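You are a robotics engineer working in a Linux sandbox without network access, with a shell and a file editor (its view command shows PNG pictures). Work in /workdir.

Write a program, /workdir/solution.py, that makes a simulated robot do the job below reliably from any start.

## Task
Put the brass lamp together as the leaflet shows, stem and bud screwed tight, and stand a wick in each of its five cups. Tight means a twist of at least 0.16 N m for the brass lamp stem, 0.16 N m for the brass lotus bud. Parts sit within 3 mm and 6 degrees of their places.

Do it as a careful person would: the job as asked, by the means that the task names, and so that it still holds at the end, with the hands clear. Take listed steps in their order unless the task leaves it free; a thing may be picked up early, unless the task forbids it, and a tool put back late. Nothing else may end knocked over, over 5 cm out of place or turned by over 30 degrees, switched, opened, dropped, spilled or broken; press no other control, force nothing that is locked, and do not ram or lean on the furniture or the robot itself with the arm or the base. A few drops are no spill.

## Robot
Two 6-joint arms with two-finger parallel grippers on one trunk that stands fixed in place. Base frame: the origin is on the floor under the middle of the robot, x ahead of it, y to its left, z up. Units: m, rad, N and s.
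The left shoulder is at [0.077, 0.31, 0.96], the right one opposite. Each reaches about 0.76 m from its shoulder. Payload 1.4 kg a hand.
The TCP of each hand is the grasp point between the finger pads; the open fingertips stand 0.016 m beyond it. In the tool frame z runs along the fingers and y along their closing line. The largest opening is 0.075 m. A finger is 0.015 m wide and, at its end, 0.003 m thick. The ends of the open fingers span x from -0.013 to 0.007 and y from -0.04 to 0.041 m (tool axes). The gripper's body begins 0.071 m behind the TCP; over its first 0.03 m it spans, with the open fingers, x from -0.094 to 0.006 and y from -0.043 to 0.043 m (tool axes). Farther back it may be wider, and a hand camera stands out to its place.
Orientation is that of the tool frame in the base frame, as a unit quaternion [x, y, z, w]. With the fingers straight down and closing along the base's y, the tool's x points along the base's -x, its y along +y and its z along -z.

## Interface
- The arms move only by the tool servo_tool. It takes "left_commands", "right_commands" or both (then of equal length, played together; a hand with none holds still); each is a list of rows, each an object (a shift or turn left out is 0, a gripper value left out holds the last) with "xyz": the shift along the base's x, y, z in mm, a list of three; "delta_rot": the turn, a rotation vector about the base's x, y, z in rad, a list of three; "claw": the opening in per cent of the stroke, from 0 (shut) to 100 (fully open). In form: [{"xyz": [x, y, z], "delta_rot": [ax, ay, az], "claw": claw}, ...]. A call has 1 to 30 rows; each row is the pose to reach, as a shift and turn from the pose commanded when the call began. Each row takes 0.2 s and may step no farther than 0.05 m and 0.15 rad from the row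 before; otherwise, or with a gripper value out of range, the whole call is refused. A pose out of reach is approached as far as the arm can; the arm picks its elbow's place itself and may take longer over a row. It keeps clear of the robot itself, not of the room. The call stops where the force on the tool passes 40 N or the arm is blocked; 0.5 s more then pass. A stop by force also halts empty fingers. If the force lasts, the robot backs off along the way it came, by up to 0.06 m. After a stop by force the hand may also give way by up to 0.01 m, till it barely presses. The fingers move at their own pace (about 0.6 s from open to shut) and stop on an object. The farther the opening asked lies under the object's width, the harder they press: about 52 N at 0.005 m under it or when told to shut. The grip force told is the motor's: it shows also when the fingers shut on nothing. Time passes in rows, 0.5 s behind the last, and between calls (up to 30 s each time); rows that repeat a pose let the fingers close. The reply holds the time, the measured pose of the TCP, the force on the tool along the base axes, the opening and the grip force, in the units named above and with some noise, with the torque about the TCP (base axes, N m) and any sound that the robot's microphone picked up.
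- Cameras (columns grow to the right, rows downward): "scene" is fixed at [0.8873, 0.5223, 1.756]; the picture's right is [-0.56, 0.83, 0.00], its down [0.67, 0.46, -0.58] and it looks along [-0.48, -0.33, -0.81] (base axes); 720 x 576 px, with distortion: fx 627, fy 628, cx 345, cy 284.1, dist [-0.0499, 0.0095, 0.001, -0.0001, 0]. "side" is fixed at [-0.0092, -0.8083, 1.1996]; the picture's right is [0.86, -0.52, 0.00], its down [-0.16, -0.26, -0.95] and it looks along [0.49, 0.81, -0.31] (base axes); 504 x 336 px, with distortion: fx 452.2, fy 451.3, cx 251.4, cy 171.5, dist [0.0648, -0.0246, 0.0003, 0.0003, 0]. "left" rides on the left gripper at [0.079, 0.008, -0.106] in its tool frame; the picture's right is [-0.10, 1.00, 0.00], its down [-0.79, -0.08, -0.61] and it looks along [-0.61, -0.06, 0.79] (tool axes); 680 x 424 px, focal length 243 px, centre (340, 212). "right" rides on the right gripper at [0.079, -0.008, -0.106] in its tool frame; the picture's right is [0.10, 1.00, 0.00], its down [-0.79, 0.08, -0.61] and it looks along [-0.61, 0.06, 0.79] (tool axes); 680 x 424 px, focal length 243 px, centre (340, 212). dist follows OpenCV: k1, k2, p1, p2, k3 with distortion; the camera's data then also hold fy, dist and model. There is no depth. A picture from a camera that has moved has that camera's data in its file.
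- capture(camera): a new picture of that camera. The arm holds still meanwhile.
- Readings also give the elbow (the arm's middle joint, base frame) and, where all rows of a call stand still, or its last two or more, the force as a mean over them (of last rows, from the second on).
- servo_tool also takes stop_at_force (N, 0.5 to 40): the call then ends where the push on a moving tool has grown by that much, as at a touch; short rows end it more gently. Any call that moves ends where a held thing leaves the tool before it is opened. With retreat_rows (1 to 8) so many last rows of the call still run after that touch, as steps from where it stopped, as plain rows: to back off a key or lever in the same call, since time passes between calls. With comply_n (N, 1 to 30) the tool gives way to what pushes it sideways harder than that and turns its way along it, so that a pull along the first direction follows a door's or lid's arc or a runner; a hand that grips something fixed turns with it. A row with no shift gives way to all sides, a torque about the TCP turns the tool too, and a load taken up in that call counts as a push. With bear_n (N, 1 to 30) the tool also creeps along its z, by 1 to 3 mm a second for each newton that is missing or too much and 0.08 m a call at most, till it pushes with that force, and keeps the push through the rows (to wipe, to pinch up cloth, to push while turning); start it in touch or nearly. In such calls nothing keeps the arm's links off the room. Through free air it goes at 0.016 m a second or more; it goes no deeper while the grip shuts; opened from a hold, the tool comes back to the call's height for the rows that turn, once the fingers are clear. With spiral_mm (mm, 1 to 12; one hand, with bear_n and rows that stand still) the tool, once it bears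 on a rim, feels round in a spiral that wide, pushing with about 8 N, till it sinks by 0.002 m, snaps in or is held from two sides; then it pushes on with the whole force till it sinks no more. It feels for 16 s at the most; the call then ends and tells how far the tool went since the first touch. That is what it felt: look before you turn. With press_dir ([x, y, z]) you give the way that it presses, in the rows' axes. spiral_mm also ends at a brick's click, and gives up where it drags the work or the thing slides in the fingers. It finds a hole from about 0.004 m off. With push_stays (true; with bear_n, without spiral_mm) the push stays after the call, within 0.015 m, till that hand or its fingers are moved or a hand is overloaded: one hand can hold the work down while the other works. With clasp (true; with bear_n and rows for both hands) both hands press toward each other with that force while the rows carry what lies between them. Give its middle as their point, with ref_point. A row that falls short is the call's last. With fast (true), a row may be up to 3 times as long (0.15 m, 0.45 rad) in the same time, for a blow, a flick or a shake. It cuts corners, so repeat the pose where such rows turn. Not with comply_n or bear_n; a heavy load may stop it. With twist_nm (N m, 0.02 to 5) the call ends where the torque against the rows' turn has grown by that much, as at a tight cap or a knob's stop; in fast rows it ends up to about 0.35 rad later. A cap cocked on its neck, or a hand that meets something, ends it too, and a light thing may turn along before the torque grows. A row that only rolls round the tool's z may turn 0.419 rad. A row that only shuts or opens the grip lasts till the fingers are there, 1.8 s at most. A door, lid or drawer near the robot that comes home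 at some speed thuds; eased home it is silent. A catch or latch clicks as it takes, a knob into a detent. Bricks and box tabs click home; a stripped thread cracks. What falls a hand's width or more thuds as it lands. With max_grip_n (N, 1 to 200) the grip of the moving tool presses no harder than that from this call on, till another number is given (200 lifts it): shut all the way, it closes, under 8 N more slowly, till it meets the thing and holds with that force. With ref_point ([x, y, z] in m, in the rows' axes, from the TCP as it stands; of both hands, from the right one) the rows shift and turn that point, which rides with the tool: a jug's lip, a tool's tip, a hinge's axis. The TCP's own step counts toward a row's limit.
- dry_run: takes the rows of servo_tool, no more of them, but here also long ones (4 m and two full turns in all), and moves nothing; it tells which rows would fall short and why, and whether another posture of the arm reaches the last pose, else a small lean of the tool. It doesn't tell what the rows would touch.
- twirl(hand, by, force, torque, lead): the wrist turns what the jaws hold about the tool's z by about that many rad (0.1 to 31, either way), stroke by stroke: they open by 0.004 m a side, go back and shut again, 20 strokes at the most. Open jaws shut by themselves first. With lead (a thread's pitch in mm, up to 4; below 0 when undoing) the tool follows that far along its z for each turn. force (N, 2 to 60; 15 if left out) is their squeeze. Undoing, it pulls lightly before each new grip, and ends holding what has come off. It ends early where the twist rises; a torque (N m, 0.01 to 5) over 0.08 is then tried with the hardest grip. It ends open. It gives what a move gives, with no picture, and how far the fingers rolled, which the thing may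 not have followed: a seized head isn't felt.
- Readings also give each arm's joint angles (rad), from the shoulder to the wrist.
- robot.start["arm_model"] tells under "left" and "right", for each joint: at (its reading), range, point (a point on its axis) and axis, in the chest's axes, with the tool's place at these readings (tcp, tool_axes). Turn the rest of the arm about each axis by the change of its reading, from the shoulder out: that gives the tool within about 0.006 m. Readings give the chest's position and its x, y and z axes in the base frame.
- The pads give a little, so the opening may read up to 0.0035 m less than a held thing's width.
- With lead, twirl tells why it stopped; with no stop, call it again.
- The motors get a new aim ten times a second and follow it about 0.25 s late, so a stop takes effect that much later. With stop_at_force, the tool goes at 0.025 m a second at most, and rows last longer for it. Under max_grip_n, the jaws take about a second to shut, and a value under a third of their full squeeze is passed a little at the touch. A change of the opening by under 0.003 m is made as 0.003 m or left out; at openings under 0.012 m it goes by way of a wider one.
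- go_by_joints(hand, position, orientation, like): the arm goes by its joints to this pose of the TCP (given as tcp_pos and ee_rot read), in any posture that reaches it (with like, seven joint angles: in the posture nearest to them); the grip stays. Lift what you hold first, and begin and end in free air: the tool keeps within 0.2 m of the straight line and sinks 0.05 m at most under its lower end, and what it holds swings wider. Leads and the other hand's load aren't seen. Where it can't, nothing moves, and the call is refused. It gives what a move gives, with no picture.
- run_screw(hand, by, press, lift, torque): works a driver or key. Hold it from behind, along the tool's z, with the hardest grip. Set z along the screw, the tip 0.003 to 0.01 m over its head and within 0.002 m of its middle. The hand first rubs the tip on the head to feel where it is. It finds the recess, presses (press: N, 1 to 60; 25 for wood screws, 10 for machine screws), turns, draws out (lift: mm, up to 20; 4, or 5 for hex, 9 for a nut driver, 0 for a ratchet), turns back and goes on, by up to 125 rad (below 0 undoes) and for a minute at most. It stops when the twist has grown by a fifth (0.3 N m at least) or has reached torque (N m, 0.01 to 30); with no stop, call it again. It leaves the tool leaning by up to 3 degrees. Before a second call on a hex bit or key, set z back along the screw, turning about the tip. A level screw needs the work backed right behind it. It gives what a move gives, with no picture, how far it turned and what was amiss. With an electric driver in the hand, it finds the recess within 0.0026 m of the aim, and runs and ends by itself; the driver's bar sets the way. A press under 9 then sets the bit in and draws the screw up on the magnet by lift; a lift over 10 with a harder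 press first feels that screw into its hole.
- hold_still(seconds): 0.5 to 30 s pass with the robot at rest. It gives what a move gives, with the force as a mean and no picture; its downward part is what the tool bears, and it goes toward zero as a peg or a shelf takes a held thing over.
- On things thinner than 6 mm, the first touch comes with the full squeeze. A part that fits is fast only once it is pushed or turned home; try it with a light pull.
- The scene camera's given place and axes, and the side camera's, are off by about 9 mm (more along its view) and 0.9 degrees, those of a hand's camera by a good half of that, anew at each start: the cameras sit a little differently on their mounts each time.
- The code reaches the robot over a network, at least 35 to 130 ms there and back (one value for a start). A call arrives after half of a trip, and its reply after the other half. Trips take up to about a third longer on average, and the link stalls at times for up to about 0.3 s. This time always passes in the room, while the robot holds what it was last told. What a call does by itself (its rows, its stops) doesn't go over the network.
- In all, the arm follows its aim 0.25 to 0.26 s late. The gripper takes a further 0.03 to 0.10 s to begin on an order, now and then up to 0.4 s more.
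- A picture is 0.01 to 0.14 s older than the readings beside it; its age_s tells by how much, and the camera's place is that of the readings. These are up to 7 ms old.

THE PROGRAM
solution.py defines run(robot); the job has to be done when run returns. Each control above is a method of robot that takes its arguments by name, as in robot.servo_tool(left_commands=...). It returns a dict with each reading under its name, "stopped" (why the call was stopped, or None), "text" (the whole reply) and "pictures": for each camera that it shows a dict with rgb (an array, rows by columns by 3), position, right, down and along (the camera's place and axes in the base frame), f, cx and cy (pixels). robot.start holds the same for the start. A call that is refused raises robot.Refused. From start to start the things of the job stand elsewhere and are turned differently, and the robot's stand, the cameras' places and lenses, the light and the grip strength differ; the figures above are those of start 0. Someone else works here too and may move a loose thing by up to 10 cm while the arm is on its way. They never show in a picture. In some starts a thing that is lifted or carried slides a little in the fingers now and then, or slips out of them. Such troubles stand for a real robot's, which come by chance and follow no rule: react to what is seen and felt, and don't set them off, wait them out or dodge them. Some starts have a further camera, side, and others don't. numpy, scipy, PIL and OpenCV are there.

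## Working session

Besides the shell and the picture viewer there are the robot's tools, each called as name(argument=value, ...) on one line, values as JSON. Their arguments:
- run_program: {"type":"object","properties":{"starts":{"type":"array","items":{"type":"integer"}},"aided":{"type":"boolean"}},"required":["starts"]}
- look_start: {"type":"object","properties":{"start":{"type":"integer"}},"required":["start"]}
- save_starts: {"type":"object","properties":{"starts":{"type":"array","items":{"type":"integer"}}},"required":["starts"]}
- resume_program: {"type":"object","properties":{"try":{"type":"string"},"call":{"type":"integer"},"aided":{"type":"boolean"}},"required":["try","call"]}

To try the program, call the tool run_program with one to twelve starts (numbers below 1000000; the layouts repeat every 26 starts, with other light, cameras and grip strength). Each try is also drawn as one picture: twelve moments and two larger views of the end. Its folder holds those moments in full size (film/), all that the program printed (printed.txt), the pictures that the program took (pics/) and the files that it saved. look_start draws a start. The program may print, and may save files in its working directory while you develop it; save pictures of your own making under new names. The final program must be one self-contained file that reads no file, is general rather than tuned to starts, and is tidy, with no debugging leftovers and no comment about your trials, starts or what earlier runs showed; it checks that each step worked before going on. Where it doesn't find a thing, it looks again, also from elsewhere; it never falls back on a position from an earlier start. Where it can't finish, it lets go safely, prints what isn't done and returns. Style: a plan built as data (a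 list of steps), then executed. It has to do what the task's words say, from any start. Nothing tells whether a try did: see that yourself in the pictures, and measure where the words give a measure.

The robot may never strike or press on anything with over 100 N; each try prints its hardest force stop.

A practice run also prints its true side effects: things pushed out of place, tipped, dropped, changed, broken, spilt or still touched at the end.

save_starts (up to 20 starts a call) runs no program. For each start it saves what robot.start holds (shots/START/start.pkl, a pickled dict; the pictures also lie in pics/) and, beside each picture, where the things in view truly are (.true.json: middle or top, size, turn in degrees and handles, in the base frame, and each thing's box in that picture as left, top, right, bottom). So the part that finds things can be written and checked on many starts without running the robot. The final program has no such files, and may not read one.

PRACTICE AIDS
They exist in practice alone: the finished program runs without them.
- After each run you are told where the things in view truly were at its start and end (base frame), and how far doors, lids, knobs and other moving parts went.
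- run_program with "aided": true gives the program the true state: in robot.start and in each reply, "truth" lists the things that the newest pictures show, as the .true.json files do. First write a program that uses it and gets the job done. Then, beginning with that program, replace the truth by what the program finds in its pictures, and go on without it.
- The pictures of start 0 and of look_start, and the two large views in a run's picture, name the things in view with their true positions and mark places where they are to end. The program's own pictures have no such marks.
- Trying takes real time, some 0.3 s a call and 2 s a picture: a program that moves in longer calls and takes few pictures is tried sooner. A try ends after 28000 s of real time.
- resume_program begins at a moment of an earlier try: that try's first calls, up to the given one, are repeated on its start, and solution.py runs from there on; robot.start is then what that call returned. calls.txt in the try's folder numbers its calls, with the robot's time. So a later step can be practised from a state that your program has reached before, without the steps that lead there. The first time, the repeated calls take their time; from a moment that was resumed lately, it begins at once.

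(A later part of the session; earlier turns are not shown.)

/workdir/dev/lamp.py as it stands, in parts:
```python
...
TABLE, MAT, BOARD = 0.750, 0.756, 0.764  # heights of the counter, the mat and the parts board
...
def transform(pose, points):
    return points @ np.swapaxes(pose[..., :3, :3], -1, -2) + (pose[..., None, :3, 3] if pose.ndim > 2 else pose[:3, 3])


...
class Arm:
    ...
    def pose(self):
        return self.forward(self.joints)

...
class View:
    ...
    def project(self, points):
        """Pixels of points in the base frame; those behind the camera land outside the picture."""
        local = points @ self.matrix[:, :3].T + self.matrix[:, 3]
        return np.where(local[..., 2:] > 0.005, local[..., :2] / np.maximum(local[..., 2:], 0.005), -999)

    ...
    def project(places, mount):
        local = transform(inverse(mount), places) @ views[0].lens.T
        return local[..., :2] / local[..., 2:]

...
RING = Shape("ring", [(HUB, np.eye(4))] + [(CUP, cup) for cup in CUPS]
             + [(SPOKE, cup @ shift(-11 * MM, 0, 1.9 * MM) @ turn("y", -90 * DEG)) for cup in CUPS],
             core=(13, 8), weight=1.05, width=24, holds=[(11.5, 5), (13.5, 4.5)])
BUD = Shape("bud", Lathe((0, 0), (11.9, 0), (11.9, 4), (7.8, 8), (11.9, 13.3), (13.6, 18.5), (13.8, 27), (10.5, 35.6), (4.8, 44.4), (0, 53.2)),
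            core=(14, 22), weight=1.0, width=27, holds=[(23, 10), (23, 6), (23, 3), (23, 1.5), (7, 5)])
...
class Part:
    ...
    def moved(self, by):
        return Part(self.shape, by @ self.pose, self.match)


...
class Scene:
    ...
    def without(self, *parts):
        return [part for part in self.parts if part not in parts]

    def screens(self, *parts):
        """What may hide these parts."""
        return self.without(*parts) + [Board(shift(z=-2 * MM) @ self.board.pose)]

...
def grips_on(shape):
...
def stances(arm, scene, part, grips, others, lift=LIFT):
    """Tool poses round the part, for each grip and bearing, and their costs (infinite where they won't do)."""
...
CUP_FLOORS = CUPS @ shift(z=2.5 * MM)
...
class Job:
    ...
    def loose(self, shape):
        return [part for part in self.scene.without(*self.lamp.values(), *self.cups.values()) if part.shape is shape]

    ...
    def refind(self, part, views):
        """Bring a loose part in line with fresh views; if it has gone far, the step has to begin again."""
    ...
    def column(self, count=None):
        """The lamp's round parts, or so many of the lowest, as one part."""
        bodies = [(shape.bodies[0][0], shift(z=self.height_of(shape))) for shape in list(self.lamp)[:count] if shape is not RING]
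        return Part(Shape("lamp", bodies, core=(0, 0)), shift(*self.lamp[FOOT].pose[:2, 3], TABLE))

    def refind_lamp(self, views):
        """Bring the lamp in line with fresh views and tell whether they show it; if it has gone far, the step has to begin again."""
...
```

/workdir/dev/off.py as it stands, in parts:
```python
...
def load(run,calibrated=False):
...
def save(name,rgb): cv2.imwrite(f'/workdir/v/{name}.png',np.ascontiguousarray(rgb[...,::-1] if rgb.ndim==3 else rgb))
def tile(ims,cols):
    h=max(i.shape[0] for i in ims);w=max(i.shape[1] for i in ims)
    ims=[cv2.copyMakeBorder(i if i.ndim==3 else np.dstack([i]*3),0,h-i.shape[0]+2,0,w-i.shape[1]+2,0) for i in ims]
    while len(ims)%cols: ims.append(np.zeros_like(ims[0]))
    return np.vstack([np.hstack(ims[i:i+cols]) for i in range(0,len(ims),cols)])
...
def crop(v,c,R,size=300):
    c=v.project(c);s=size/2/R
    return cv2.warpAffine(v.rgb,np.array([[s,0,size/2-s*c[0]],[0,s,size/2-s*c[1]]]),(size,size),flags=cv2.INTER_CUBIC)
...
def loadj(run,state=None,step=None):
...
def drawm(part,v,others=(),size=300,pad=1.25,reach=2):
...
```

```bash
cd /workdir; grep "==\|bud" layouts.txt | awk '/==/{printf "\n%s ", $2} /bud/{printf "%s", substr($0,27,75)}' | sed 's/\[0.027, 0.027, 0.053\]//'; echo; grep -c . layouts.txt; grep "plant" layouts.txt | cut -c1-110 | head -30
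```

```text
0 (0.47, -0.123, 0.777)  -165.0 90 [0.761, 0.793]
1 (0.496, -0.1, 0.777)  -88.0 90 [0.761, 0.793]
2 (0.542, -0.12, 0.769)  -10.0 96 [0.748, 0.789]
3 (0.576, -0.293, 0.765)  -53.0 112 [0.738, 0.791]
4 (0.568, -0.18, 0.763)  10.0 90 [0.747, 0.779]
5 (0.38, -0.118, 0.777)  -7.0 90 [0.761, 0.793]
6 (0.517, -0.24, 0.777)  -85.0 90 [0.761, 0.793]
7 (0.473, -0.197, 0.777)  -109.0 90 [0.761, 0.793]
8 (0.413, -0.226, 0.777)  22.0 90 [0.761, 0.793]
9 (0.479, -0.027, 0.763)  102.0 96 [0.742, 0.783]
10 (0.316, -0.281, 0.777)  -160.0 90 [0.761, 0.793]
11 (0.417, -0.273, 0.777)  98.0 90 [0.761, 0.793]
12 (0.386, -0.253, 0.777)  75.0 90 [0.761, 0.793]
13 (0.429, -0.319, 0.763)  -83.0 87 [0.743, 0.784]
14 (0.43, -0.141, 0.777)  45.0 90 [0.761, 0.793]
15 (0.407, -0.172, 0.777)  -83.0 90 [0.761, 0.793]
16 (0.331, -0.243, 0.777)  -94.0 90 [0.761, 0.793]
17 (0.408, 0.165, 0.763)  62.0 96 [0.742, 0.783]
18 (0.542, -0.244, 0.769)  65.0 87 [0.749, 0.79]
19 (0.452, -0.255, 0.763)  95.0 96 [0.742, 0.783]
20 (0.55, -0.235, 0.777)  77.0 90 [0.761, 0.793]
21 (0.572, -0.246, 0.777)  -106.0 90 [0.761, 0.793]
22 (0.597, -0.327, 0.763)  157.0 90 [0.747, 0.779]
23 (0.505, -0.131, 0.777)  94.0 90 [0.761, 0.793]
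24 (0.468, -0.233, 0.777)  -168.0 90 [0.761, 0.793]
25 (0.303, -0.137, 0.777)  136.0 90 [0.761, 0.793]
389
   small potted plant     (0.673, -0.264, 0.825) [0.225, 0.105, 0.138] -90.0 0 [0.756, 0.894]
   small potted plant     (0.623, -0.214, 0.825) [0.225, 0.105, 0.138] -90.0 0 [0.756, 0.894]
   small potted plant     (0.623, -0.164, 0.825) [0.225, 0.105, 0.138] -90.0 0 [0.756, 0.894]
   small potted plant     (0.623, -0.214, 0.825) [0.225, 0.105, 0.138] -90.0 0 [0.756, 0.894]
   small potted plant     (0.673, -0.264, 0.825) [0.225, 0.105, 0.138] -90.0 0 [0.756, 0.894]
   small potted plant     (0.623, -0.214, 0.825) [0.225, 0.105, 0.138] -90.0 0 [0.756, 0.894]
   small potted plant     (0.623, -0.114, 0.825) [0.225, 0.105, 0.138] -90.0 0 [0.756, 0.894]
```

```bash
cd /workdir/dev; export OMP_NUM_THREADS=1 OPENBLAS_NUM_THREADS=1; cat > t1.py <<'E'
from off import *
L,job,V=loadj('023_start4',step=6);S=job.scene
vs=[V[i] for i in (68,69,78,82)]
ims=[]
for v in vs[:6]:
    im=v.rgb.copy()
    for y in np.arange(-.2,.2,.005):
        for x,z,c in((0,MAT,(255,0,0)),):
            cv2.circle(im,tuple(np.int32(v.project(transform(S.mat,np.array([x,y,z]))))),1,c,-1)
        cv2.circle(im,tuple(np.int32(v.project(transform(S.board.pose,np.array([.115,y,0]))))),1,(0,0,255),-1)
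    ims.append(im)
save('a',tile(ims[:4],2))
E
python t1.py
```

```text
(no output)
```

View /workdir/v/a.png

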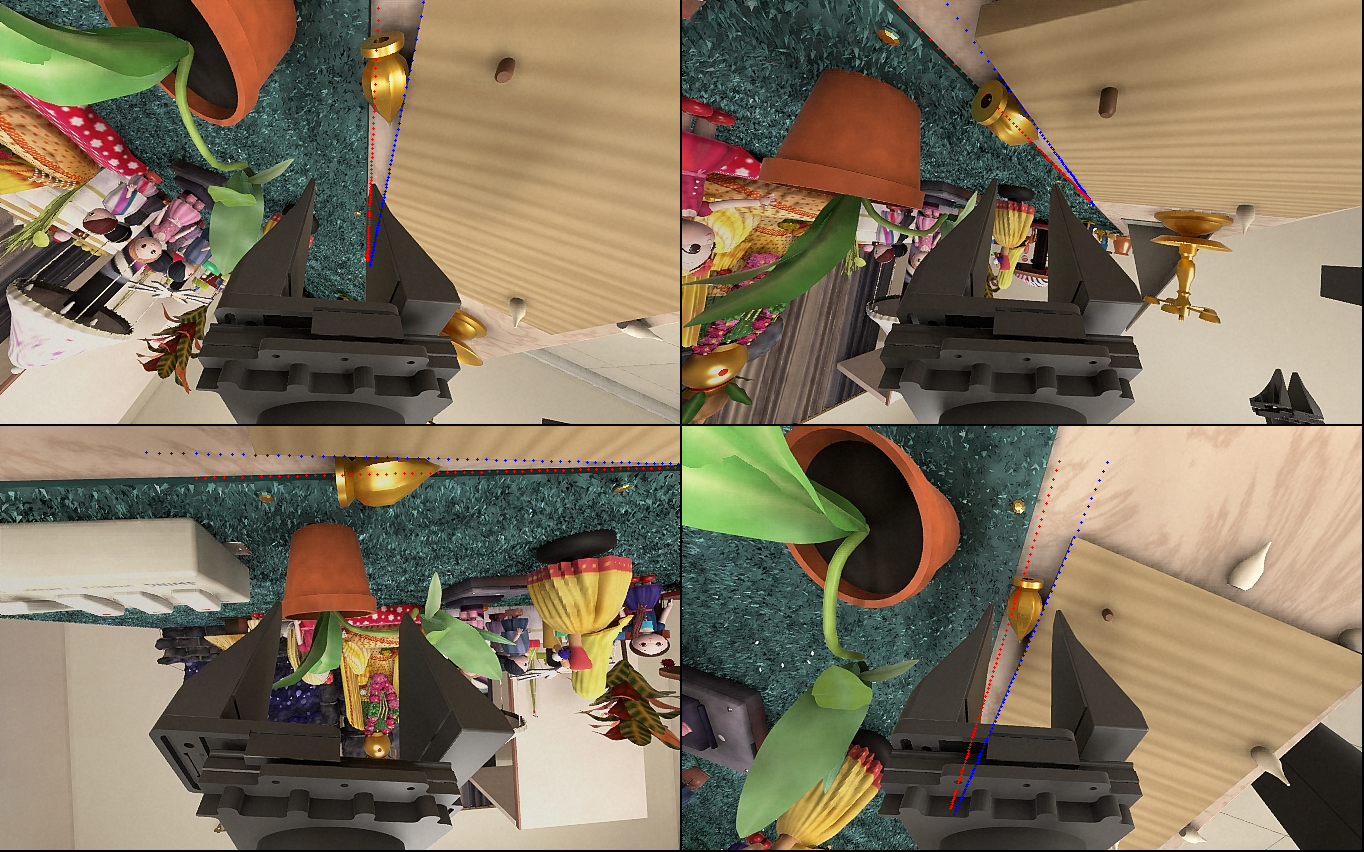

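```bash
cd /workdir/dev; export OMP_NUM_THREADS=1 OPENBLAS_NUM_THREADS=1; cat > t1.py <<'E'
from off import *
L,job,V=loadj('023_start4',step=6);S=job.scene;arm=job.arms[1]
for n in range(278,286):
    nm,k,o=L['calls'][n];print(n+1,nm,len(k.get('right_commands',[])),o.get('right_tcp_pos'),o.get('right_ft_force'),o.get('right_grip_width'),o.get('stopped'),[(t['name'][:9],t['centre'],t.get('tilt')) for t in o.get('truth',[]) if 'bud' in t['name'] or 'plant' in t['name']])
bud=job.loose(BUD)[0];job.refind(bud,[V[80],V[81],V[82]]);print(bud.middle,bud.pose[:3,2])
print(V[82].tool, V[82].width)
g=grips_on(BUD)
for name,drop in (('all',()),('nofig',('figures',))):
    for d in drop: S.fixtures.pop(d)
    poses,costs=stances(arm,S,bud,g,S.without(bud))
    for i in np.argsort(costs.min(1)+g.cost)[:8]:
        j=costs[i].argmin()
        if np.isfinite(costs[i,j]): print(name,i,'w %.0f'%(g.width[i]*1e3),'%.1f %.1f'%(g.cost[i],costs[i,j]),poses[i,j][:3,3],'z',poses[i,j][:3,2],'x',poses[i,j][:3,0])
    print(costs[-2:].round(1))
E
python t1.py
```

```text
279 servo_tool 11 [0.564, -0.1888, 0.8215] [-4.4, -0.8, 0.0] 0.0371 None [('brass lot', [0.568, -0.18, 0.763], 90), ('small pot', [0.673, -0.164, 0.825], 0)]
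280 capture 0 None None None None [('brass lot', [0.568, -0.18, 0.763], 90), ('small pot', [0.673, -0.164, 0.825], 0)]
281 servo_tool 15 [0.5746, -0.1968, 0.785] [-5.0, -1.0, 3.5] 0.0371 None [('brass lot', [0.568, -0.18, 0.763], 90), ('small pot', [0.673, -0.164, 0.825], 0)]
282 servo_tool 0 [0.5746, -0.1968, 0.785] [-4.5, -0.3, 3.1] 0.0371 None [('brass lot', [0.568, -0.18, 0.763], 90), ('small pot', [0.673, -0.164, 0.825], 0)]
283 servo_tool 0 [0.5747, -0.1969, 0.785] [-4.3, 0.1, 4.3] 0.0371 None [('brass lot', [0.568, -0.18, 0.763], 90), ('small pot', [0.673, -0.164, 0.825], 0)]
284 servo_tool 1 [0.575, -0.1966, 0.7864] [4.0, 1.2, 0.2] 0.0371 None [('brass lot', [0.568, -0.18, 0.763], 90), ('small pot', [0.673, -0.164, 0.825], 0)]
285 servo_tool 1 [0.5777, -0.1954, 0.7868] [2.8, 0.8, -0.5] 0.047 None [('brass lot', [0.568, -0.18, 0.763], 90), ('small pot', [0.673, -0.164, 0.825], 0)]
286 servo_tool 9 [0.5658, -0.1832, 0.8345] [-1.3, -0.9, -1.6] 0.047 None [('brass lot', [0.568, -0.18, 0.763], 90), ('small pot', [0.673, -0.164, 0.825], 0)]
[ 0.564 -0.177  0.761] [-0.194  0.981  0.008]
[[ 0.153 -0.965  0.211  0.558]
 [-0.959 -0.197 -0.206 -0.187]
 [ 0.24  -0.171 -0.956  0.82 ]
 [ 0.     0.     0.     1.   ]] 0.0371
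[[inf inf inf inf inf inf inf inf inf inf inf inf inf inf inf inf inf inf inf inf inf inf inf inf inf inf inf inf inf inf inf inf inf inf inf inf]
 [inf inf inf inf inf inf inf inf inf inf inf inf inf inf inf inf inf inf inf inf inf inf inf inf inf inf inf inf inf inf inf inf inf inf inf inf]]
nofig 285 w 53 3.0 4.7 [ 0.56  -0.178  0.772] z [ 0.33   0.073 -0.941] x [-0.924 -0.18  -0.338]
[[inf inf inf inf inf inf inf inf inf inf inf inf inf inf inf inf inf inf inf inf inf inf inf inf inf 4.7 5.6 inf inf inf inf inf inf inf inf inf]
 [inf inf inf inf inf inf inf inf inf inf inf inf inf inf inf inf inf inf inf inf inf inf inf inf inf inf inf inf inf inf inf inf inf inf inf inf]]
```

```bash
cd /workdir; sed -n '/STEP stand wick 1/,$p' runs/023_start1/out.txt | grep -v "move \|checkpoint\|^ \[\|\] ring\|\] lamp\|spot" | cut -c1-150 | head -120; sed -n '/== 1 /,/== 2 /p' layouts.txt | cut -c1-120 | grep "wick\|board\|foot"
```

```text
[506] STEP stand wick 1 in a cup t=916.6
[511] refind wick [ 0.   0.5 -0.6 16.4  0.8 -6. ] tilt 93 match 0.96 colour 0.99 [146, 147]
[511] route wick right 4.0 [[ 0.342  -0.9397  0.    ]
[513] refind wick [-0.2  0.3  0.4 12.5 -0.1 10.6] tilt 93 match 0.97 colour 0.99 [146, 147, 148]
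[514] approach [-0.7  0.  -0.2  0.4 -0.2  5. ]
[515] gripped wick 13.2 [ 0.6  0.2  0.2 -0.3  0.4 -5.4]
[521] held wick [ -0.   -0.    0.5 -12.1   6.9   0.1] match 0.85 w 13.0 [149, 150]
[523] held wick [ 0.4  0.1  0.2  2.7 30.6  0.3] match 0.89 w 13.0 [151]
[524] approach [-0.3  0.   0.5  2.7 -2.6 -0. ]
[525] down [ 0.4  1.   5.1  9.8 -7.7  0. ] rise 0.2
[531] seat wick [-0.7  1.1 -1.9] tilt 0.2 match 0.53 colour 0.35 [152, 153]
[531] STEP stand wick 2 in a cup t=None
[538] refind wick [-2.2 -0.8 -0.6 -0.   5.1  1.9] tilt 0 match 0.87 colour 0.98 [154, 155]
[538] route wick left 2.9 [[-0.1983 -0.1664 -0.9659]
[540] refind wick [ 1.   0.5 -0.1 -0.4 -1.5 -1.1] tilt 0 match 0.84 colour 0.99 [154, 155, 156]
[541] approach [ 1.  -1.5  1.2 -2.1 -2.7 -0.2]
[542] approach [-0.6 -0.  -5.7 -0.5  4.9 -0.4]
[543] approach [-0.1 -1.5  3.5 -2.  -1.1  0.4]
[544] gripped wick 13.8 [ 0.3  1.1 -7.5  1.1  1.  -2.1]
[546] TROUBLE stand wick 2 in a cup the wick can't be put down in this grip
[548] TROUBLE stand wick 2 in a cup the wick can't be put down in this grip
[550] held wick [  0.5  -0.1   0.9 -31.1  39.2   0. ] match 0.83 w 13.8 [157]
[551] approach [-1.4 -1.7  0.2 -0.2  0.8  1.3]
[552] approach [ 2.   0.3 -0.1  0.5 -1.6 -0.4]
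[553] approach [-0.1  0.3 -0.8 -1.5 -0.   1.6]
[554] down [-1.   1.1 -2.   6.2  4.5  0.4] rise 3.0
[563] refind wick [ 0.  -0.5 -1.8 -7.7 -5.3  0.2] tilt 0 match 0.95 colour 0.98 [158, 159]
[563] route wick left 2.4 [[-0.1983 -0.1664 -0.9659]
[565] refind wick [ 0.7  0.3 -0.1 -0.5 -0.2 -0.4] tilt 0 match 0.95 colour 0.99 [158, 159, 160]
[566] approach [-0.2 -1.8  0.7 -8.1 -2.  -1.2]
[567] approach [ 0.1  0.5 -0.7  3.8  3.1 -2. ]
[568] gripped wick 13.3 [ 1.1 -1.8  1.  -9.5 -8.3  1. ]
[574] held wick [-0.8 -0.5 -0.3 -4.1  2.7  1. ] match 0.93 w 13.3 [161, 162]
[576] held wick [  0.1  -0.2  -0.7   1.9 -32.9  -0. ] match 0.89 w 13.3 [163]
[577] approach [ 0.2 -0.5 -0.4 -2.4 -2.2  0.2]
[578] down [ 0.3 -0.2  0.3 -1.9 -1.6 -1.2] rise 0.0
[584] seat wick [-1.4 -0.5  0.6] tilt 0.4 match 0.93 colour 0.95 [164, 165]
[584] STEP stand wick 3 in a cup t=None
[588] refind wick [ 0.6  0.  -1.7  1.5  3.1  0.9] tilt 0 match 0.95 colour 0.98 [166, 167]
[588] route wick left 2.4 [[ 0.1664 -0.1983 -0.9659]
[590] refind wick [-0.2 -0.9  1.1 -0.9  0.   1.1] tilt 0 match 0.94 colour 0.99 [166, 167, 168]
[591] approach [-0.8 -2.   0.4 -6.  -0.6 -3.6]
[592] approach [ 0.9  0.5 -0.   2.2 -1.1  3.7]
[593] approach [ 1.   0.5 -0.3  0.3 -3.   0.6]
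[594] gripped wick 13.3 [ 0.3 -1.8  0.5 -5.3 -1.9 -0.6]
[600] held wick [ -0.4   0.4  -0.2 -21.1   0.8   3. ] match 0.92 w 13.3 [169, 170]
[602] held wick [ -0.   -0.1  -0.5   0.2 -19.9  -0.1] match 0.84 w 13.3 [171]
[603] approach [ 0.2 -0.5 -0.1  0.5  0.5  0.3]
[604] down [ 0.   0.3  0.1  0.5 -0.2  1.2] rise -0.5
[610] seat wick [-0.6  1.4  1.6] tilt 0.2 match 0.88 colour 0.93 [172, 173]
[610] STEP stand wick 4 in a cup t=None
[614] refind wick [-1.   0.8  0.2 -1.1  4.2 -0.3] tilt 0 match 0.95 colour 0.98 [174, 175]
[614] route wick left 2.4 [[ 0.2241 -0.1294 -0.9659]
[616] refind wick [ 0.6 -1.4  0.3  0.8 -0.4 -0. ] tilt 0 match 0.95 colour 0.99 [174, 175, 176]
[617] approach [ 0.7 -0.7  0.2 -1.6 -5.5  2.3]
[618] approach [-0.5 -0.  -0.  -0.2  3.  -3.9]
[619] gripped wick 13.5 [ 2.2 -1.2 -0.5 -4.7 -9.7  3.8]
[625] held wick [ -0.3   0.2  -1.2  33.7 -12.1  -2.4] match 0.92 w 13.0 [177, 178]
[627] held wick [  0.3  -0.3  -1.   -2.2 -37.3  -0.3] match 0.87 w 13.0 [179]
[628] approach [ 0.6 -0.3  1.3 -0.6  1.2  4. ]
[629] down [-0.8  0.2  2.   0.1  0.2 -1.1] rise 0.0
[635] seat wick [ 0.4 -1.3  0.6] tilt 0.2 match 0.89 colour 0.88 [180, 181]
[635] STEP stand wick 5 in a cup t=None
[640] refind wick [ 0.4 -0.6  0.6 -0.3  1.  -0.9] tilt 0 match 0.88 colour 0.97 [182, 183]
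[640] route wick left 2.5 [[ 0.1664 -0.1983 -0.9659]
[642] refind wick [ 0.5  0.6  0.2 -0.6  0.7 -0.5] tilt 0 match 0.90 colour 0.98 [182, 183, 184]
[643] approach [ 2.  -1.1  0.8 -4.4 -9.1  1. ]
[644] approach [-1.   0.6 -0.5  1.8  4.   0.2]
[645] approach [ 0.9 -0.9  0.8 -4.  -3.4  0.2]
[646] gripped wick 13.7 [ 1.3 -0.7 -0.7 -2.8 -5.4 -0.4]
[652] held wick [ -0.1   0.1  -0.3 -16.4 -12.1  -6.8] match 0.91 w 13.7 [185, 186]
[654] held wick [ -0.   -0.1  -0.2  -1.  -14.3  -0.1] match 0.87 w 13.7 [187]
[655] approach [-0.3 -0.4 -0.2  0.5  2.9 -0.7]
[656] down [-0.8 -0.1 -0.1  1.   3.1 -2.1] rise -0.2
[662] seat wick [-1.6 -0.3  1.2] tilt 0.4 match 0.89 colour 0.83 [188, 189]
[662] STEP see that all wicks stand t=None
[668] seat wick [ 0.4 -1.2  0.6] tilt 0.4 match 0.91 colour 0.73 [190, 191, 192]
[668] seat wick [-1.3 -0.4  1.2] tilt 0.2 match 0.88 colour 0.89 [190, 191, 192]
[668] seat wick [-0.6  1.5  1. ] tilt 0.4 match 0.92 colour 0.95 [190, 191, 192]
[668] seat wick [-0.9  0.6 -0.2] tilt 0.7 match 0.55 colour 0.69 [190, 191, 192]
[668] seat wick [-1.2 -0.1  0.5] tilt 0.3 match 0.87 colour 0.71 [190, 191, 192]
[668] STEP draw the hands back t=None
[670] DONE t=1275.1
   brass lamp foot        (0.459, 0.229, 0.784) [0.116, 0.116, 0.068] -135.0 0 [0.75, 0.818]
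   cotton wick            (0.276, -0.171, 0.766) [0.015, 0.015, 0.031] 171.0 0 [0.75, 0.781]
   cotton wick            (0.291, 0.124, 0.766) [0.015, 0.015, 0.031] 138.0 0 [0.75, 0.781]
   cotton wick            (0.338, 0.105, 0.779) [0.015, 0.015, 0.031] 17.0 0 [0.764, 0.795]
   cotton wick            (0.362, -0.001, 0.779) [0.015, 0.015, 0.031] 75.0 0 [0.764, 0.795]
   cotton wick            (0.401, -0.219, 0.756) [0.015, 0.015, 0.031] 12.0 94 [0.746, 0.767]
   lamp parts board       (0.405, -0.045, 0.762) [0.31, 0.23, 0.025] -90.0 0 [0.75, 0.775]
```

```bash
cd /workdir/dev; export OMP_NUM_THREADS=1 OPENBLAS_NUM_THREADS=1; cat > t1.py <<'E'
from off import *
L,job,V=loadj('023_start1',step=14);S=job.scene
w=list(job.cups.values())[0]
ims=[crop(V[i],w.middle,70,330) for i in (151,152,153,190,191,192)]
save('a',tile(ims,3))
for n in list(range(523,528))+list(range(540,546)):
    nm,k,o=L['calls'][n];h='right' if n<530 else 'left';print(n+1,nm,len(k.get(h+'_commands',[])),o.get(h+'_tcp_pos'),o.get(h+'_ft_force'),o.get(h+'_grip_width'),o.get(h+'_joint angles'),[(t['centre'],t.get('tilt')) for t in o.get('truth',[]) if 'wick' in t['name'] and t['centre'][2]>.85])
E
python t1.py
```

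```text
524 servo_tool 11 [0.4509, 0.1792, 0.9428] [-0.5, 0.7, 1.6] 0.013 [0.99, 0.768, 0.0, 1.806, -1.052, 1.969, 0.012] [([0.469, 0.184, 0.932], 1)]
525 servo_tool 4 [0.4516, 0.1795, 0.9404] [0.7, -0.3, 1.6] 0.013 [0.99, 0.785, 0.0, 1.806, -1.086, 1.97, 0.009] [([0.469, 0.185, 0.93], 2)]
526 servo_tool 1 [0.4528, 0.1787, 0.9412] [-0.7, -0.9, -1.2] 0.013 [0.988, 0.784, 0.0, 1.806, -1.084, 1.969, 0.009] [([0.469, 0.185, 0.93], 2)]
527 servo_tool 1 [0.4517, 0.1795, 0.9411] [0.2, -0.8, -1.0] 0.0229 [0.99, 0.784, 0.0, 1.806, -1.084, 1.969, 0.009] [([0.456, 0.183, 0.924], 40)]
528 servo_tool 9 [0.4092, 0.1536, 0.9394] [2.1, 3.0, -2.2] 0.0229 [1.04, 0.674, 0.0, 2.037, -1.208, 2.019, 0.009] [([0.455, 0.182, 0.921], 60)]
541 servo_tool 15 [0.2715, -0.1752, 0.7796] [0.5, -1.0, 0.8] 0.0248 [1.152, 1.176, 0.0, 0.778, 1.108, 1.321, -1.278] [([0.455, 0.182, 0.921], 60)]
542 servo_tool 10 [0.2749, -0.1755, 0.7866] [1.6, -1.4, 3.1] 0.0248 [1.148, 1.175, 0.0, 0.752, 1.131, 1.328, -1.278] [([0.455, 0.182, 0.921], 60)]
543 servo_tool 9 [0.2725, -0.1753, 0.7773] [0.5, 0.1, 0.4] 0.0248 [1.15, 1.182, 0.0, 0.778, 1.103, 1.323, -1.281] [([0.455, 0.182, 0.921], 60)]
544 servo_tool 1 [0.2727, -0.1756, 0.773] [-1.3, 2.6, -0.7] 0.0138 [1.15, 1.189, 0.0, 0.78, 1.093, 1.321, -1.283] [([0.455, 0.182, 0.921], 60)]
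545 servo_tool 1 [0.2733, -0.1749, 0.7732] [-1.4, 2.6, 0.5] 0.0138 [1.148, 1.189, 0.0, 0.78, 1.094, 1.323, -1.283] [([0.455, 0.182, 0.921], 60)]
546 servo_tool 7 [0.2749, -0.1738, 0.8137] [-1.3, 1.6, -0.3] 0.0138 [1.145, 1.143, 0.0, 0.707, 1.21, 1.323, -1.285] [([0.455, 0.182, 0.921], 60)]
```

View /workdir/v/a.png

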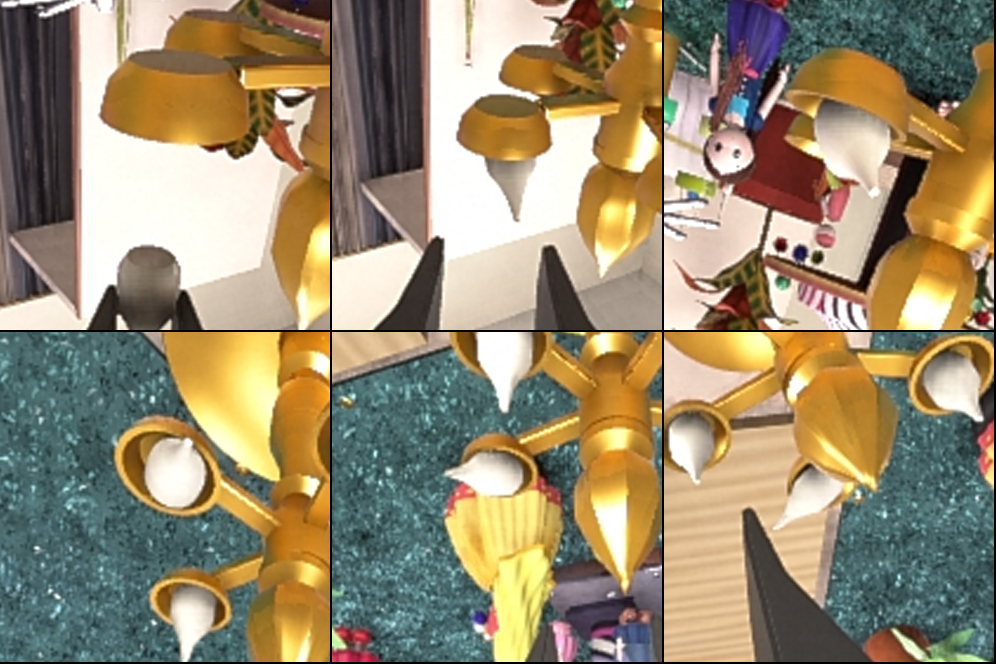

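```bash
cd /workdir/dev; export OMP_NUM_THREADS=1 OPENBLAS_NUM_THREADS=1; grep -n "^\[5[012][0-9]\]\|^\[53[01]\]" ../runs/023_start1/out.txt | grep "lamp\|ring\|move" | cut -c1-140; cat > t1.py <<'E'
from off import *
L,job,V=loadj('023_start1',step=9);S=job.scene
R=job.lamp[RING];print(R.pose[:3,3],np.degrees(np.arctan2(R.pose[1,0],R.pose[0,0])),(R.pose@CUP_FLOORS)[:,:3,3])
for t in V[151].truth: print(t['name'],t['centre'],t.get('turn'),t.get('tilt'))
for i in (149,150,151): print(i,V[i].held.moved(V[i].tool).middle,[t['centre'] for t in V[i].truth if 'wick' in t['name'] and t['centre'][2]>.85],V[i].eye)
L,job,V=loadj('023_start1',step=8);S=job.scene
R=job.lamp[RING];print(R.pose[:3,3],np.degrees(np.arctan2(R.pose[1,0],R.pose[0,0])))
job.refind_lamp(V[149:151]);print(R.pose[:3,3],np.degrees(np.arctan2(R.pose[1,0],R.pose[0,0])),(R.pose@CUP_FLOORS)[:,:3,3])
save('a',tile([drawm(p,V[i],S.screens(*job.lamp.values()) if p is not R else S.screens(R),size=400,pad=1.1) for p in (job.column(),R) for i in (149,150,151)],3))
E
python t1.py
```

```text
389:[501] lamp [-0.2  1.1 -0.3  4.3  5.3  0.6] match 0.89 [144, 145]
390:[501] ring [ -0.9  -0.2   0.7  12.1   3.4 -52.9] match 0.71
394:[506] move left [0.15 0.56 1.07] 3
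395:[507] move right [ 0.4185 -0.2761  0.7979] 2
396:[509] move right [ 0.379  -0.2363  0.8043] 2
400:[511] move right [ 0.3938 -0.2252  0.8187] 2
404:[517] move right [0.4533 0.1758 0.961 ] 2
405:[519] move right [0.4901 0.1815 0.9834] 2
406:[521] lamp [-0.9 -2.4  0.6  0.   0.6  0.6] match 0.85 [149, 150]
407:[521] ring [  0.2   0.1  -0.   10.4   6.9 -20.9] match 0.56
409:[521] move right [0.4537 0.1723 0.9629] 2
413:[529] move right [0.4435 0.1672 0.9848] 2
414:[531] lamp [ 0.3  0.   0.4  1.4 -1.7  1.2] match 0.88 [152, 153]
415:[531] ring [ -0.1   0.4  -0.    1.4  -2.7 -40.5] match 0.68
419:[531] move right [ 0.15 -0.56  1.07] 2
[0.454 0.224 0.905] 63.88305166638862 [[0.475 0.266 0.908]
 [0.421 0.256 0.908]
 [0.414 0.203 0.907]
 [0.462 0.179 0.908]
 [0.5   0.218 0.908]]
brass lamp foot [0.457, 0.229, 0.784] None 0
brass drip dish [0.457, 0.23, 0.799] None 0
five-cup lamp ring [0.452, 0.227, 0.914] None 0
cotton wick [0.338, 0.105, 0.78] None 0
cotton wick [0.291, 0.124, 0.766] None 0
cotton wick [0.469, 0.184, 0.962] None 1
cotton wick [0.362, -0.001, 0.78] None 0
cotton wick [0.276, -0.171, 0.766] None 0
brass lamp stem [0.457, 0.229, 0.869] None 0
brass lotus bud [0.457, 0.229, 0.948] None 0
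yellow sari doll [0.642, 0.101, 0.841] None 0
lamp parts board [0.405, -0.045, 0.762] None 0
lamp leaflet [0.384, 0.595, 0.883] None 0
clay dancer figurine [0.591, 0.437, 0.823] None 0
canopy tassel [0.798, 0.094, 1.008] None None
blue-frocked doll rider [0.806, 0.159, 0.868] None None
149 [0.464 0.179 0.954] [[0.468, 0.182, 0.955]] [0.328 0.161 0.945]
150 [0.5   0.188 0.98 ] [[0.503, 0.194, 0.982]] [0.404 0.091 0.963]
151 [0.465 0.18  0.962] [[0.469, 0.184, 0.962]] [0.372 0.117 0.883]
[0.455 0.226 0.905] 67.4056216497208
[0.455 0.224 0.905] 66.20433645290086 [[0.473 0.266 0.908]
 [0.421 0.255 0.908]
 [0.415 0.201 0.907]
 [0.465 0.179 0.907]
 [0.501 0.22  0.907]]
```

View /workdir/v/a.png

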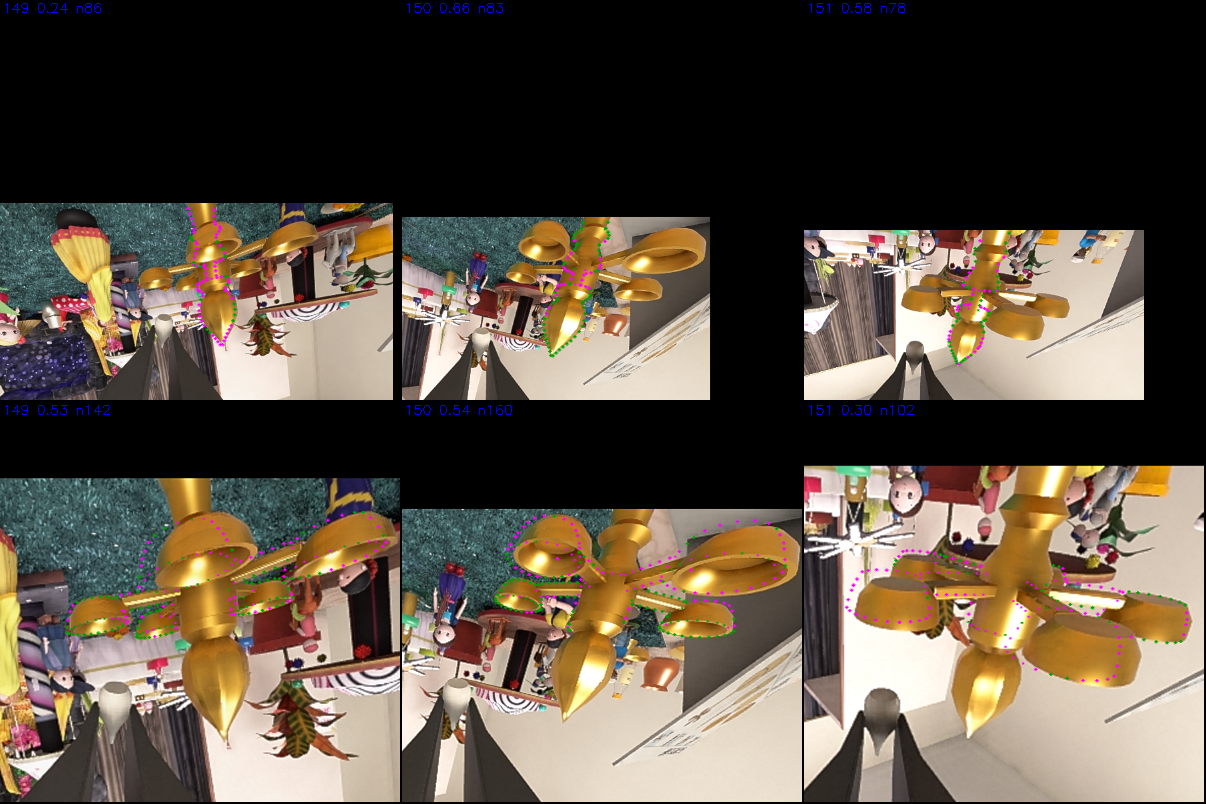

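```bash
cd /workdir/dev; export OMP_NUM_THREADS=1 OPENBLAS_NUM_THREADS=1; cat > ap.py <<'E'
import sys,re,glob,pickle,numpy as np
np.set_printoptions(precision=2,suppress=True,linewidth=200)
A=[];G=[];D=[]
for d in sorted(glob.glob('/workdir/runs/%s_*'%sys.argv[1])):
    L=pickle.load(open(d+'/log.pkl','rb'));seq=[]
    for l in open(d+'/out.txt'):
        w=l.split()
        if len(w)<2 or w[1] not in('approach','gripped','down','route','STEP','TROUBLE'): continue
        n=int(w[0][1:-1])
        if w[1] in('route','STEP','TROUBLE'): seq=[];continue
        v=np.array(l[l.index('[',1)+1:l.rindex(']')].split(),float)[:3];nm,k,o=L['calls'][n-1];h='left' if 'left_commands' in k else 'right'
        if w[1]=='approach': A.append((len(seq),*v));seq.append(v)
        else:
            (G if w[1]=='gripped' else D).append(v)
            if abs(v).max()>3 or max([abs(s).max() for s in seq[1:]]+[0])>3: print(d[-7:],n,w[1],w[2] if w[1]=='gripped' else '',h,np.array(o[h+'_tcp_pos']),'|',*[s for s in seq],'|',v,np.delete(o[h+'_joint angles'],2))
            seq=[]
A=np.array(A)
for k in range(3): a=A[A[:,0]==k,1:];print(k,len(a),a.mean(0),a.std(0))
print('grip',len(G),np.mean(G,0),np.std(G,0));print('down',len(D),np.mean(D,0),np.std(D,0))
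T=L['start']['truth'][0];print(T)
E
python ap.py 023; grep -h "seat wick" ../runs/023_*/out.txt | awk '{for(i=1;i<=NF;i++) if($i=="match") printf "%s ", $(i+1)}' | tr ' ' '\n' | sort | head -20 | tr '\n' ' '; echo; grep -h "\] ring" ../runs/023_*/out.txt | awk '{print $NF}' | sort | uniq -c | awk '{printf "%s:%s ", $2, $1}'
```

```text
_start1 525 down  right [0.45 0.18 0.94] | [-0.3  0.   0.5] | [0.4 1.  5.1] [ 0.99  0.79  1.81 -1.09  1.97  0.01]
_start1 544 gripped wick left [ 0.27 -0.18  0.77] | [ 1.  -1.5  1.2] [-0.6 -0.  -5.7] [-0.1 -1.5  3.5] | [ 0.3  1.1 -7.5] [ 1.15  1.19  0.78  1.09  1.32 -1.28]
start12 761 down  right [0.49 0.11 0.94] | [ 0.8 -0.2  3.4] [0.2 1.1 3.1] [-1.4 -2.  -4.2] | [-0.6 -0.7  0.1] [0.77 0.75 1.13 0.46 1.58 0.03]
start12 805 gripped wick left [ 0.48 -0.09  0.79] | [ 2.2 -0.4  0.2] [ 1.  -2.1  0.7] [-2.9  1.6 -1.7] | [ 3.6 -2.2  1.7] [0.74 1.11 0.92 0.64 1.58 0.08]
start12 817 down  left [0.51 0.17 0.94] | [-6.5  1.4 -5.5] [ 6.2 -1.8 -4.3] [-7.2  3.5 -4. ] | [ 7.2 -2.7 11.8] [0.29 0.48 1.41 0.78 1.6  0.11]
start12 871 gripped wick left [0.49 0.11 0.82] | [ 0.3  0.4 -3.1] [ 0.2  0.6 -2.8] [ 3.6  5.  -0.1] | [-2.4 -0.1  1.7] [ 0.74  1.21  0.99  1.2   2.47 -1.15]
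start12 897 gripped wick right [0.49 0.15 0.82] | [-0.2  0.2 -3.3] [-0.1 -1.1 -2.2] [-0.2 -0.9 -1.5] | [ 2.3 -4.2  2. ] [ 0.97  1.07  1.18 -0.04  2.29  0.25]
start12 905 down  right [ 0.41 -0.09  0.78] | [ 0.6  1.  -0.7] [-0.7 -0.4 -0. ] | [-0.7 -0.   4. ] [ 0.82  0.97  1.37  1.01  2.02 -1.09]
start12 931 down  left [0.55 0.18 0.93] | [ 1.4 -0.4 -1.9] [-0.8  0.9 -4.2] [ 0.8 -0.4  1.6] | [-0.4  0.2 -0.2] [0.27 0.73 1.03 0.97 1.7  0.17]
start12 992 gripped wick left [0.5  0.17 0.93] | [ 0.1  0.5 -2.2] [ 1.5 -0.9  2. ] [-1.3  0.6 -1.8] | [ 3.1 -1.3  1.8] [ 0.36  0.47  1.5   0.7   1.76 -0.04]
start12 1028 down  right [0.49 0.17 0.94] | [-0.3  0.4  1.1] | [-0.2  0.5  3.2] [ 1.    0.9   1.62 -1.05  2.25 -0.05]
start20 877 gripped wick right [ 0.53 -0.34  0.77] | [ 1.   0.  -0.2] [ 0.1 -0.   1.2] | [-1.7  0.5 -3.8] [-0.08  1.04  1.09  1.03  1.82  1.27]
_start9 679 gripped wick right [ 0.62 -0.34  0.79] | [-0.2  0.2 -0.2] | [ 3.1 -0.6  0.9] [-0.08  0.87  1.5   0.03  1.51 -0.02]
0 155 [ 0.04 -0.27 -0.13] [0.9  0.74 1.46]
1 76 [ 0.01  0.14 -0.3 ] [1.07 0.95 1.36]
2 48 [-0.09  0.06 -0.16] [1.47 1.27 1.46]
grip 88 [ 0.66 -0.38  0.04] [1.08 1.   1.25]
down 50 [ 0.08 -0.07  0.89] [1.18 0.58 2.05]
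{'name': 'brass lamp foot', 'centre': [0.5, 0.096, 0.784], 'size': [0.116, 0.116, 0.068], 'yaw': 41.0, 'tilt': 0, 'foot_top_z': [0.75, 0.818]}
0.39 0.43 0.47 0.53 0.55 0.57 0.64 0.65 0.66 0.76 0.79 0.79 0.83 0.83 0.85 0.85 0.86 0.87 0.88 0.88 
0.35:2 0.49:1 0.56:2 0.59:1 0.60:1 0.62:2 0.63:1 0.65:1 0.66:1 0.67:2 0.68:4 0.70:3 0.71:5 0.72:3 0.73:3 0.74:7 0.75:9 0.76:9 0.77:8 0.78:5 0.79:6 0.80:7 0.81:2 0.82:10 0.83:7 0.84:16 0.85:15 0.86:16 0.87:26 0.88:47 0.89:44 0.90:27 0.91:47 0.92:44 0.93:18 0.94:4 
```

```bash
cd /workdir; for s in 9 12 20; do echo "== $s"; sed -n '/STEP stand wick 1/,$p' runs/023_start$s/out.txt | grep -v "move \|checkpoint\|^ \[\|\] ring\|\] lamp\|spot\|approach" | grep -B3 TROUBLE | cut -c1-130; done
```

```text
== 9
[494] refind wick [  5.1   1.8  -4.9 -42.3   1.2 -32.6] tilt 38 match 0.65 colour 0.75 [143, 144]
[494] route wick right 8.7 [[ 0.    -0.    -1.   ]
[496] refind wick [  2.5  -2.5   1.9   0.9 -55.6   2.5] tilt 41 match 0.63 colour 0.68 [143, 144, 145]
[496] TROUBLE stand wick 1 in a cup the wick has been moved
--
[504] route wick right 7.4 [[-0.866   0.     -0.5   ]
[506] refind wick [ 0.5  0.5  1.3 -0.1  4.4  1.4] tilt 98 match 0.96 colour 0.99 [146, 147, 148]
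[508] gripped wick 13.1 [ 1.5  0.8  0.1  5.7 -4.8 -0. ]
[510] TROUBLE stand wick 1 in a cup the wick can't be put down in this grip
--
[635] seat wick [-2.  -0.4  1.1] tilt 0.3 match 0.94 colour 0.58 [180, 181]
[635] STEP stand wick 5 in a cup t=None
[641] refind wick [  5.9  -5.7  -2.5  36.6 -23.8 166.5] tilt 98 match 0.48 colour 0.68 [182, 183]
[641] TROUBLE stand wick 5 in a cup the wick has been moved
[649] refind wick [  2.4  -3.4   0.  189.2  28.7 490.2] tilt 105 match 0.60 colour 0.54 [184, 185]
[649] TROUBLE stand wick 5 in a cup the wick is out of reach
[657] refind wick [   -2.3   -12.1     0.3  2254.4  -885.  -1720. ] tilt 100 match 0.71 colour 0.82 [186, 187]
[657] TROUBLE stand wick 5 in a cup the wick has been moved
[666] refind wick [   3.4   -8.6    1.9 -118.6   97.8  158.1] tilt 108 match 0.60 colour 0.65 [188, 189]
[666] TROUBLE stand wick 5 in a cup the wick has been moved
== 12
[682] refind wick [ 0.9  2.3  1.7 -1.6 25.5  0.7] tilt 98 match 0.82 colour 0.99 [195, 196, 197]
[686] gripped wick 13.3 [ 1.2 -2.4  1.2 -6.8 -3.6 -6.2]
[693] held wick [ -1.3  -0.2   0.8  -9.9 -22.   29.2] match 0.84 w 13.3 [198, 199]
[693] TROUBLE stand wick 1 in a cup the wick can't be put down in this grip
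[695] TROUBLE stand wick 1 in a cup the wick can't be put down in this grip
--
[727] down [-0.2  0.   2.3  6.1 -2.8 -0. ] rise 0.2
[733] seat wick [-2.5 -0.8  1.1] tilt 12.1 match 0.66 colour 0.57 [207, 208]
[737] seat wick [-0.7  0.1 -1.9] tilt 0.9 match 0.47 colour 0.47 [207, 208, 209, 210]
[737] TROUBLE stand wick 1 in a cup a wick doesn't stand right
--
[852] seat wick [-1.2  1.   0.8] tilt 0.3 match 0.90 colour 0.47 [243, 244]
[852] STEP stand wick 5 in a cup t=None
[856] refind wick [  -3.2   -3.2   -0.9 -166.3  257.3    1.6] tilt 17 match 0.65 colour 0.69 [245, 246]
[856] TROUBLE stand wick 5 in a cup the wick has been moved
--
[865] route wick left 10.0 [[-0.0868 -0.4924 -0.866 ]
[867] refind wick [ 0.1  0.7  0.5  1.1 -0.6  2. ] tilt 83 match 0.97 colour 0.88 [247, 248, 249]
[871] gripped wick 0.0 [-2.4 -0.1  1.7 -5.  11.4  1.2]
[871] TROUBLE stand wick 5 in a cup the wick isn't between the fingers
[880] refind wick [ -22.9    5.5    6.5  326.3 -147.1  455.4] tilt 103 match 0.55 colour 0.12 [250, 251]
[880] TROUBLE stand wick 5 in a cup the wick has been moved
--
[943] seat wick [-1.1  1.   0.7] tilt 0.3 match 0.93 colour 0.87 [264, 265, 266]
[943] seat wick [-2.6 -3.2  3.8] tilt 2.1 match 0.39 colour 0.74 [264, 265, 266]
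[947] seat wick [-0.  -0.7  0.9] tilt 1.3 match 0.43 colour 0.80 [264, 265, 266, 267, 268]
[947] TROUBLE see that all wicks stand a wick doesn't stand right
[955] refind wick [  0.3   0.8  -2.6 -29.  -73.4  -2.1] tilt 5 match 0.45 colour 0.81 [269, 270]
[955] TROUBLE see that all wicks stand the wick has been moved
[966] refind wick [ -3.1   1.6   6.2  16.3 294.4 -21.7] tilt 87 match 0.71 colour 0.76 [271, 272]
[966] route wick left 12.0 [[ 0.866   0.      0.5   ]
[970] refind wick [  1.5   0.4  -1.9  -1.2 -31.6  -1.4] tilt 85 match 0.69 colour 0.82 [271, 272, 273]
[970] TROUBLE see that all wicks stand the wick has been moved
[978] refind wick [ -0.2  -0.2  -0.8  -2.5 -56.6 -61. ] tilt 73 match 0.94 colour 0.88 [274, 275]
[978] TROUBLE see that all wicks stand the wick is out of reach
== 20
[761] seat wick [-0.5 -0.4  1.3] tilt 0.2 match 0.90 colour 0.52 [223, 224]
[761] STEP stand wick 2 in a cup t=None
[767] refind wick [  1.7   1.4  -3.8   3.6  18.7 189.1] tilt 92 match 0.63 colour 0.08 [225, 226]
[767] TROUBLE stand wick 2 in a cup the wick has been moved
--
[850] seat wick [0.5 0.6 1.6] tilt 0.8 match 0.89 colour 0.86 [249, 250]
[850] STEP stand wick 5 in a cup t=None
[856] refind wick [-2.  -0.3  0.2 -1.7  0.2 -0.1] tilt 0 match 0.31 colour 0.93 [251, 252]
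[856] TROUBLE stand wick 5 in a cup the wick has been moved
[864] refind wick [ -3.7  -3.6   6.4 159.5 133.8 340.6] tilt 104 match 0.35 colour 0.80 [253, 254]
[864] TROUBLE stand wick 5 in a cup the wick has been moved
```

```bash
cd /workdir/dev; export OMP_NUM_THREADS=1 OPENBLAS_NUM_THREADS=1; for s in 9 12 20; do echo "== $s"; grep -A 11 "survey" ../runs/023_start$s/out.txt | grep "  wick" | cut -c1-70; sed -n "/== $s /,/== $((s+1)) /p" ../layouts.txt | cut -c1-120 | grep "wick" | sed 's/\[0.015, 0.015, 0.031\]//' | cut -c26-75; done; cat > t1.py <<'E'
from off import *
ims=[]
for s,ids in ((9,(143,144,182,183,186,187)),(12,(245,246,264,266,269,270)),(20,(225,226,251,252,253,254))):
    L,job,V=loadj('023_start%d'%s,step=8)
    for i in ids:
        v=V[i];im=cv2.resize(v.rgb[:300],None,fx=.66,fy=.66,interpolation=cv2.INTER_AREA);cv2.putText(im,'%d/%d'%(s,i),(2,190),0,.5,(255,0,0),2)
        for t in v.truth or []:
            if 'wick' in t['name']: cv2.circle(im,tuple(np.int32(v.project(np.array(t['centre']))*.66)),14,(255,0,0),1)
        ims.append(im)
save('a',tile(ims,3))
E
python t1.py
```

```text
== 9
   wick [ 0.4558 -0.1128  0.7799] 0 0.90 
   wick [ 0.5017 -0.1473  0.78  ] 0 0.88 
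   wick [ 0.3543 -0.215   0.7566] 97 0.86 
   wick [ 0.372  -0.348   0.7661] 0 0.86 
   wick [ 0.618  -0.3435  0.7696] 38 0.86
 (0.361, -0.21, 0.756)  76.0 99 [0.744, 0.768]
 (0.379, -0.342, 0.766)  88.0 0 [0.75, 0.781]
 (0.461, -0.107, 0.779)  -143.0 0 [0.764, 0.795]
 (0.507, -0.141, 0.779)  110.0 0 [0.764, 0.795]
 (0.625, -0.336, 0.768)  74.0 37 [0.75, 0.786]
== 12
   wick [ 0.6194 -0.2645  0.7801] 0 0.94 
   wick [ 0.48   -0.0959  0.7801] 0 0.93 
   wick [ 0.6149 -0.2116  0.7804] 0 0.93 
   wick [ 0.3653 -0.12    0.7571] 98 0.88 
   wick [ 0.3828 -0.0117  0.7655] 0 0.82
 (0.361, -0.122, 0.756)  74.0 99 [0.744, 0.768]
 (0.377, -0.013, 0.766)  11.0 0 [0.75, 0.781]
 (0.475, -0.097, 0.779)  89.0 0 [0.764, 0.795]
 (0.61, -0.212, 0.779)  -3.0 0 [0.764, 0.795]
 (0.615, -0.265, 0.779)  -164.0 0 [0.764, 0.795]
== 20
   wick [ 0.6007 -0.1863  0.7635] 91 0.94 
   wick [ 0.6006 -0.1861  0.7635] 90 0.93 
   wick [ 0.3996 -0.3206  0.7801] 0 0.93 
   wick [ 0.3521 -0.2044  0.7801] 0 0.90 
   wick [ 0.384  -0.0641  0.7807] 0 0.89
 (0.346, -0.206, 0.779)  -55.0 0 [0.764, 0.795]
 (0.378, -0.066, 0.779)  136.0 0 [0.764, 0.795]
 (0.392, -0.322, 0.779)  43.0 0 [0.764, 0.795]
 (0.531, -0.339, 0.766)  -142.0 0 [0.75, 0.781]
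 (0.594, -0.189, 0.763)  -97.0 91 [0.752, 0.774]
```

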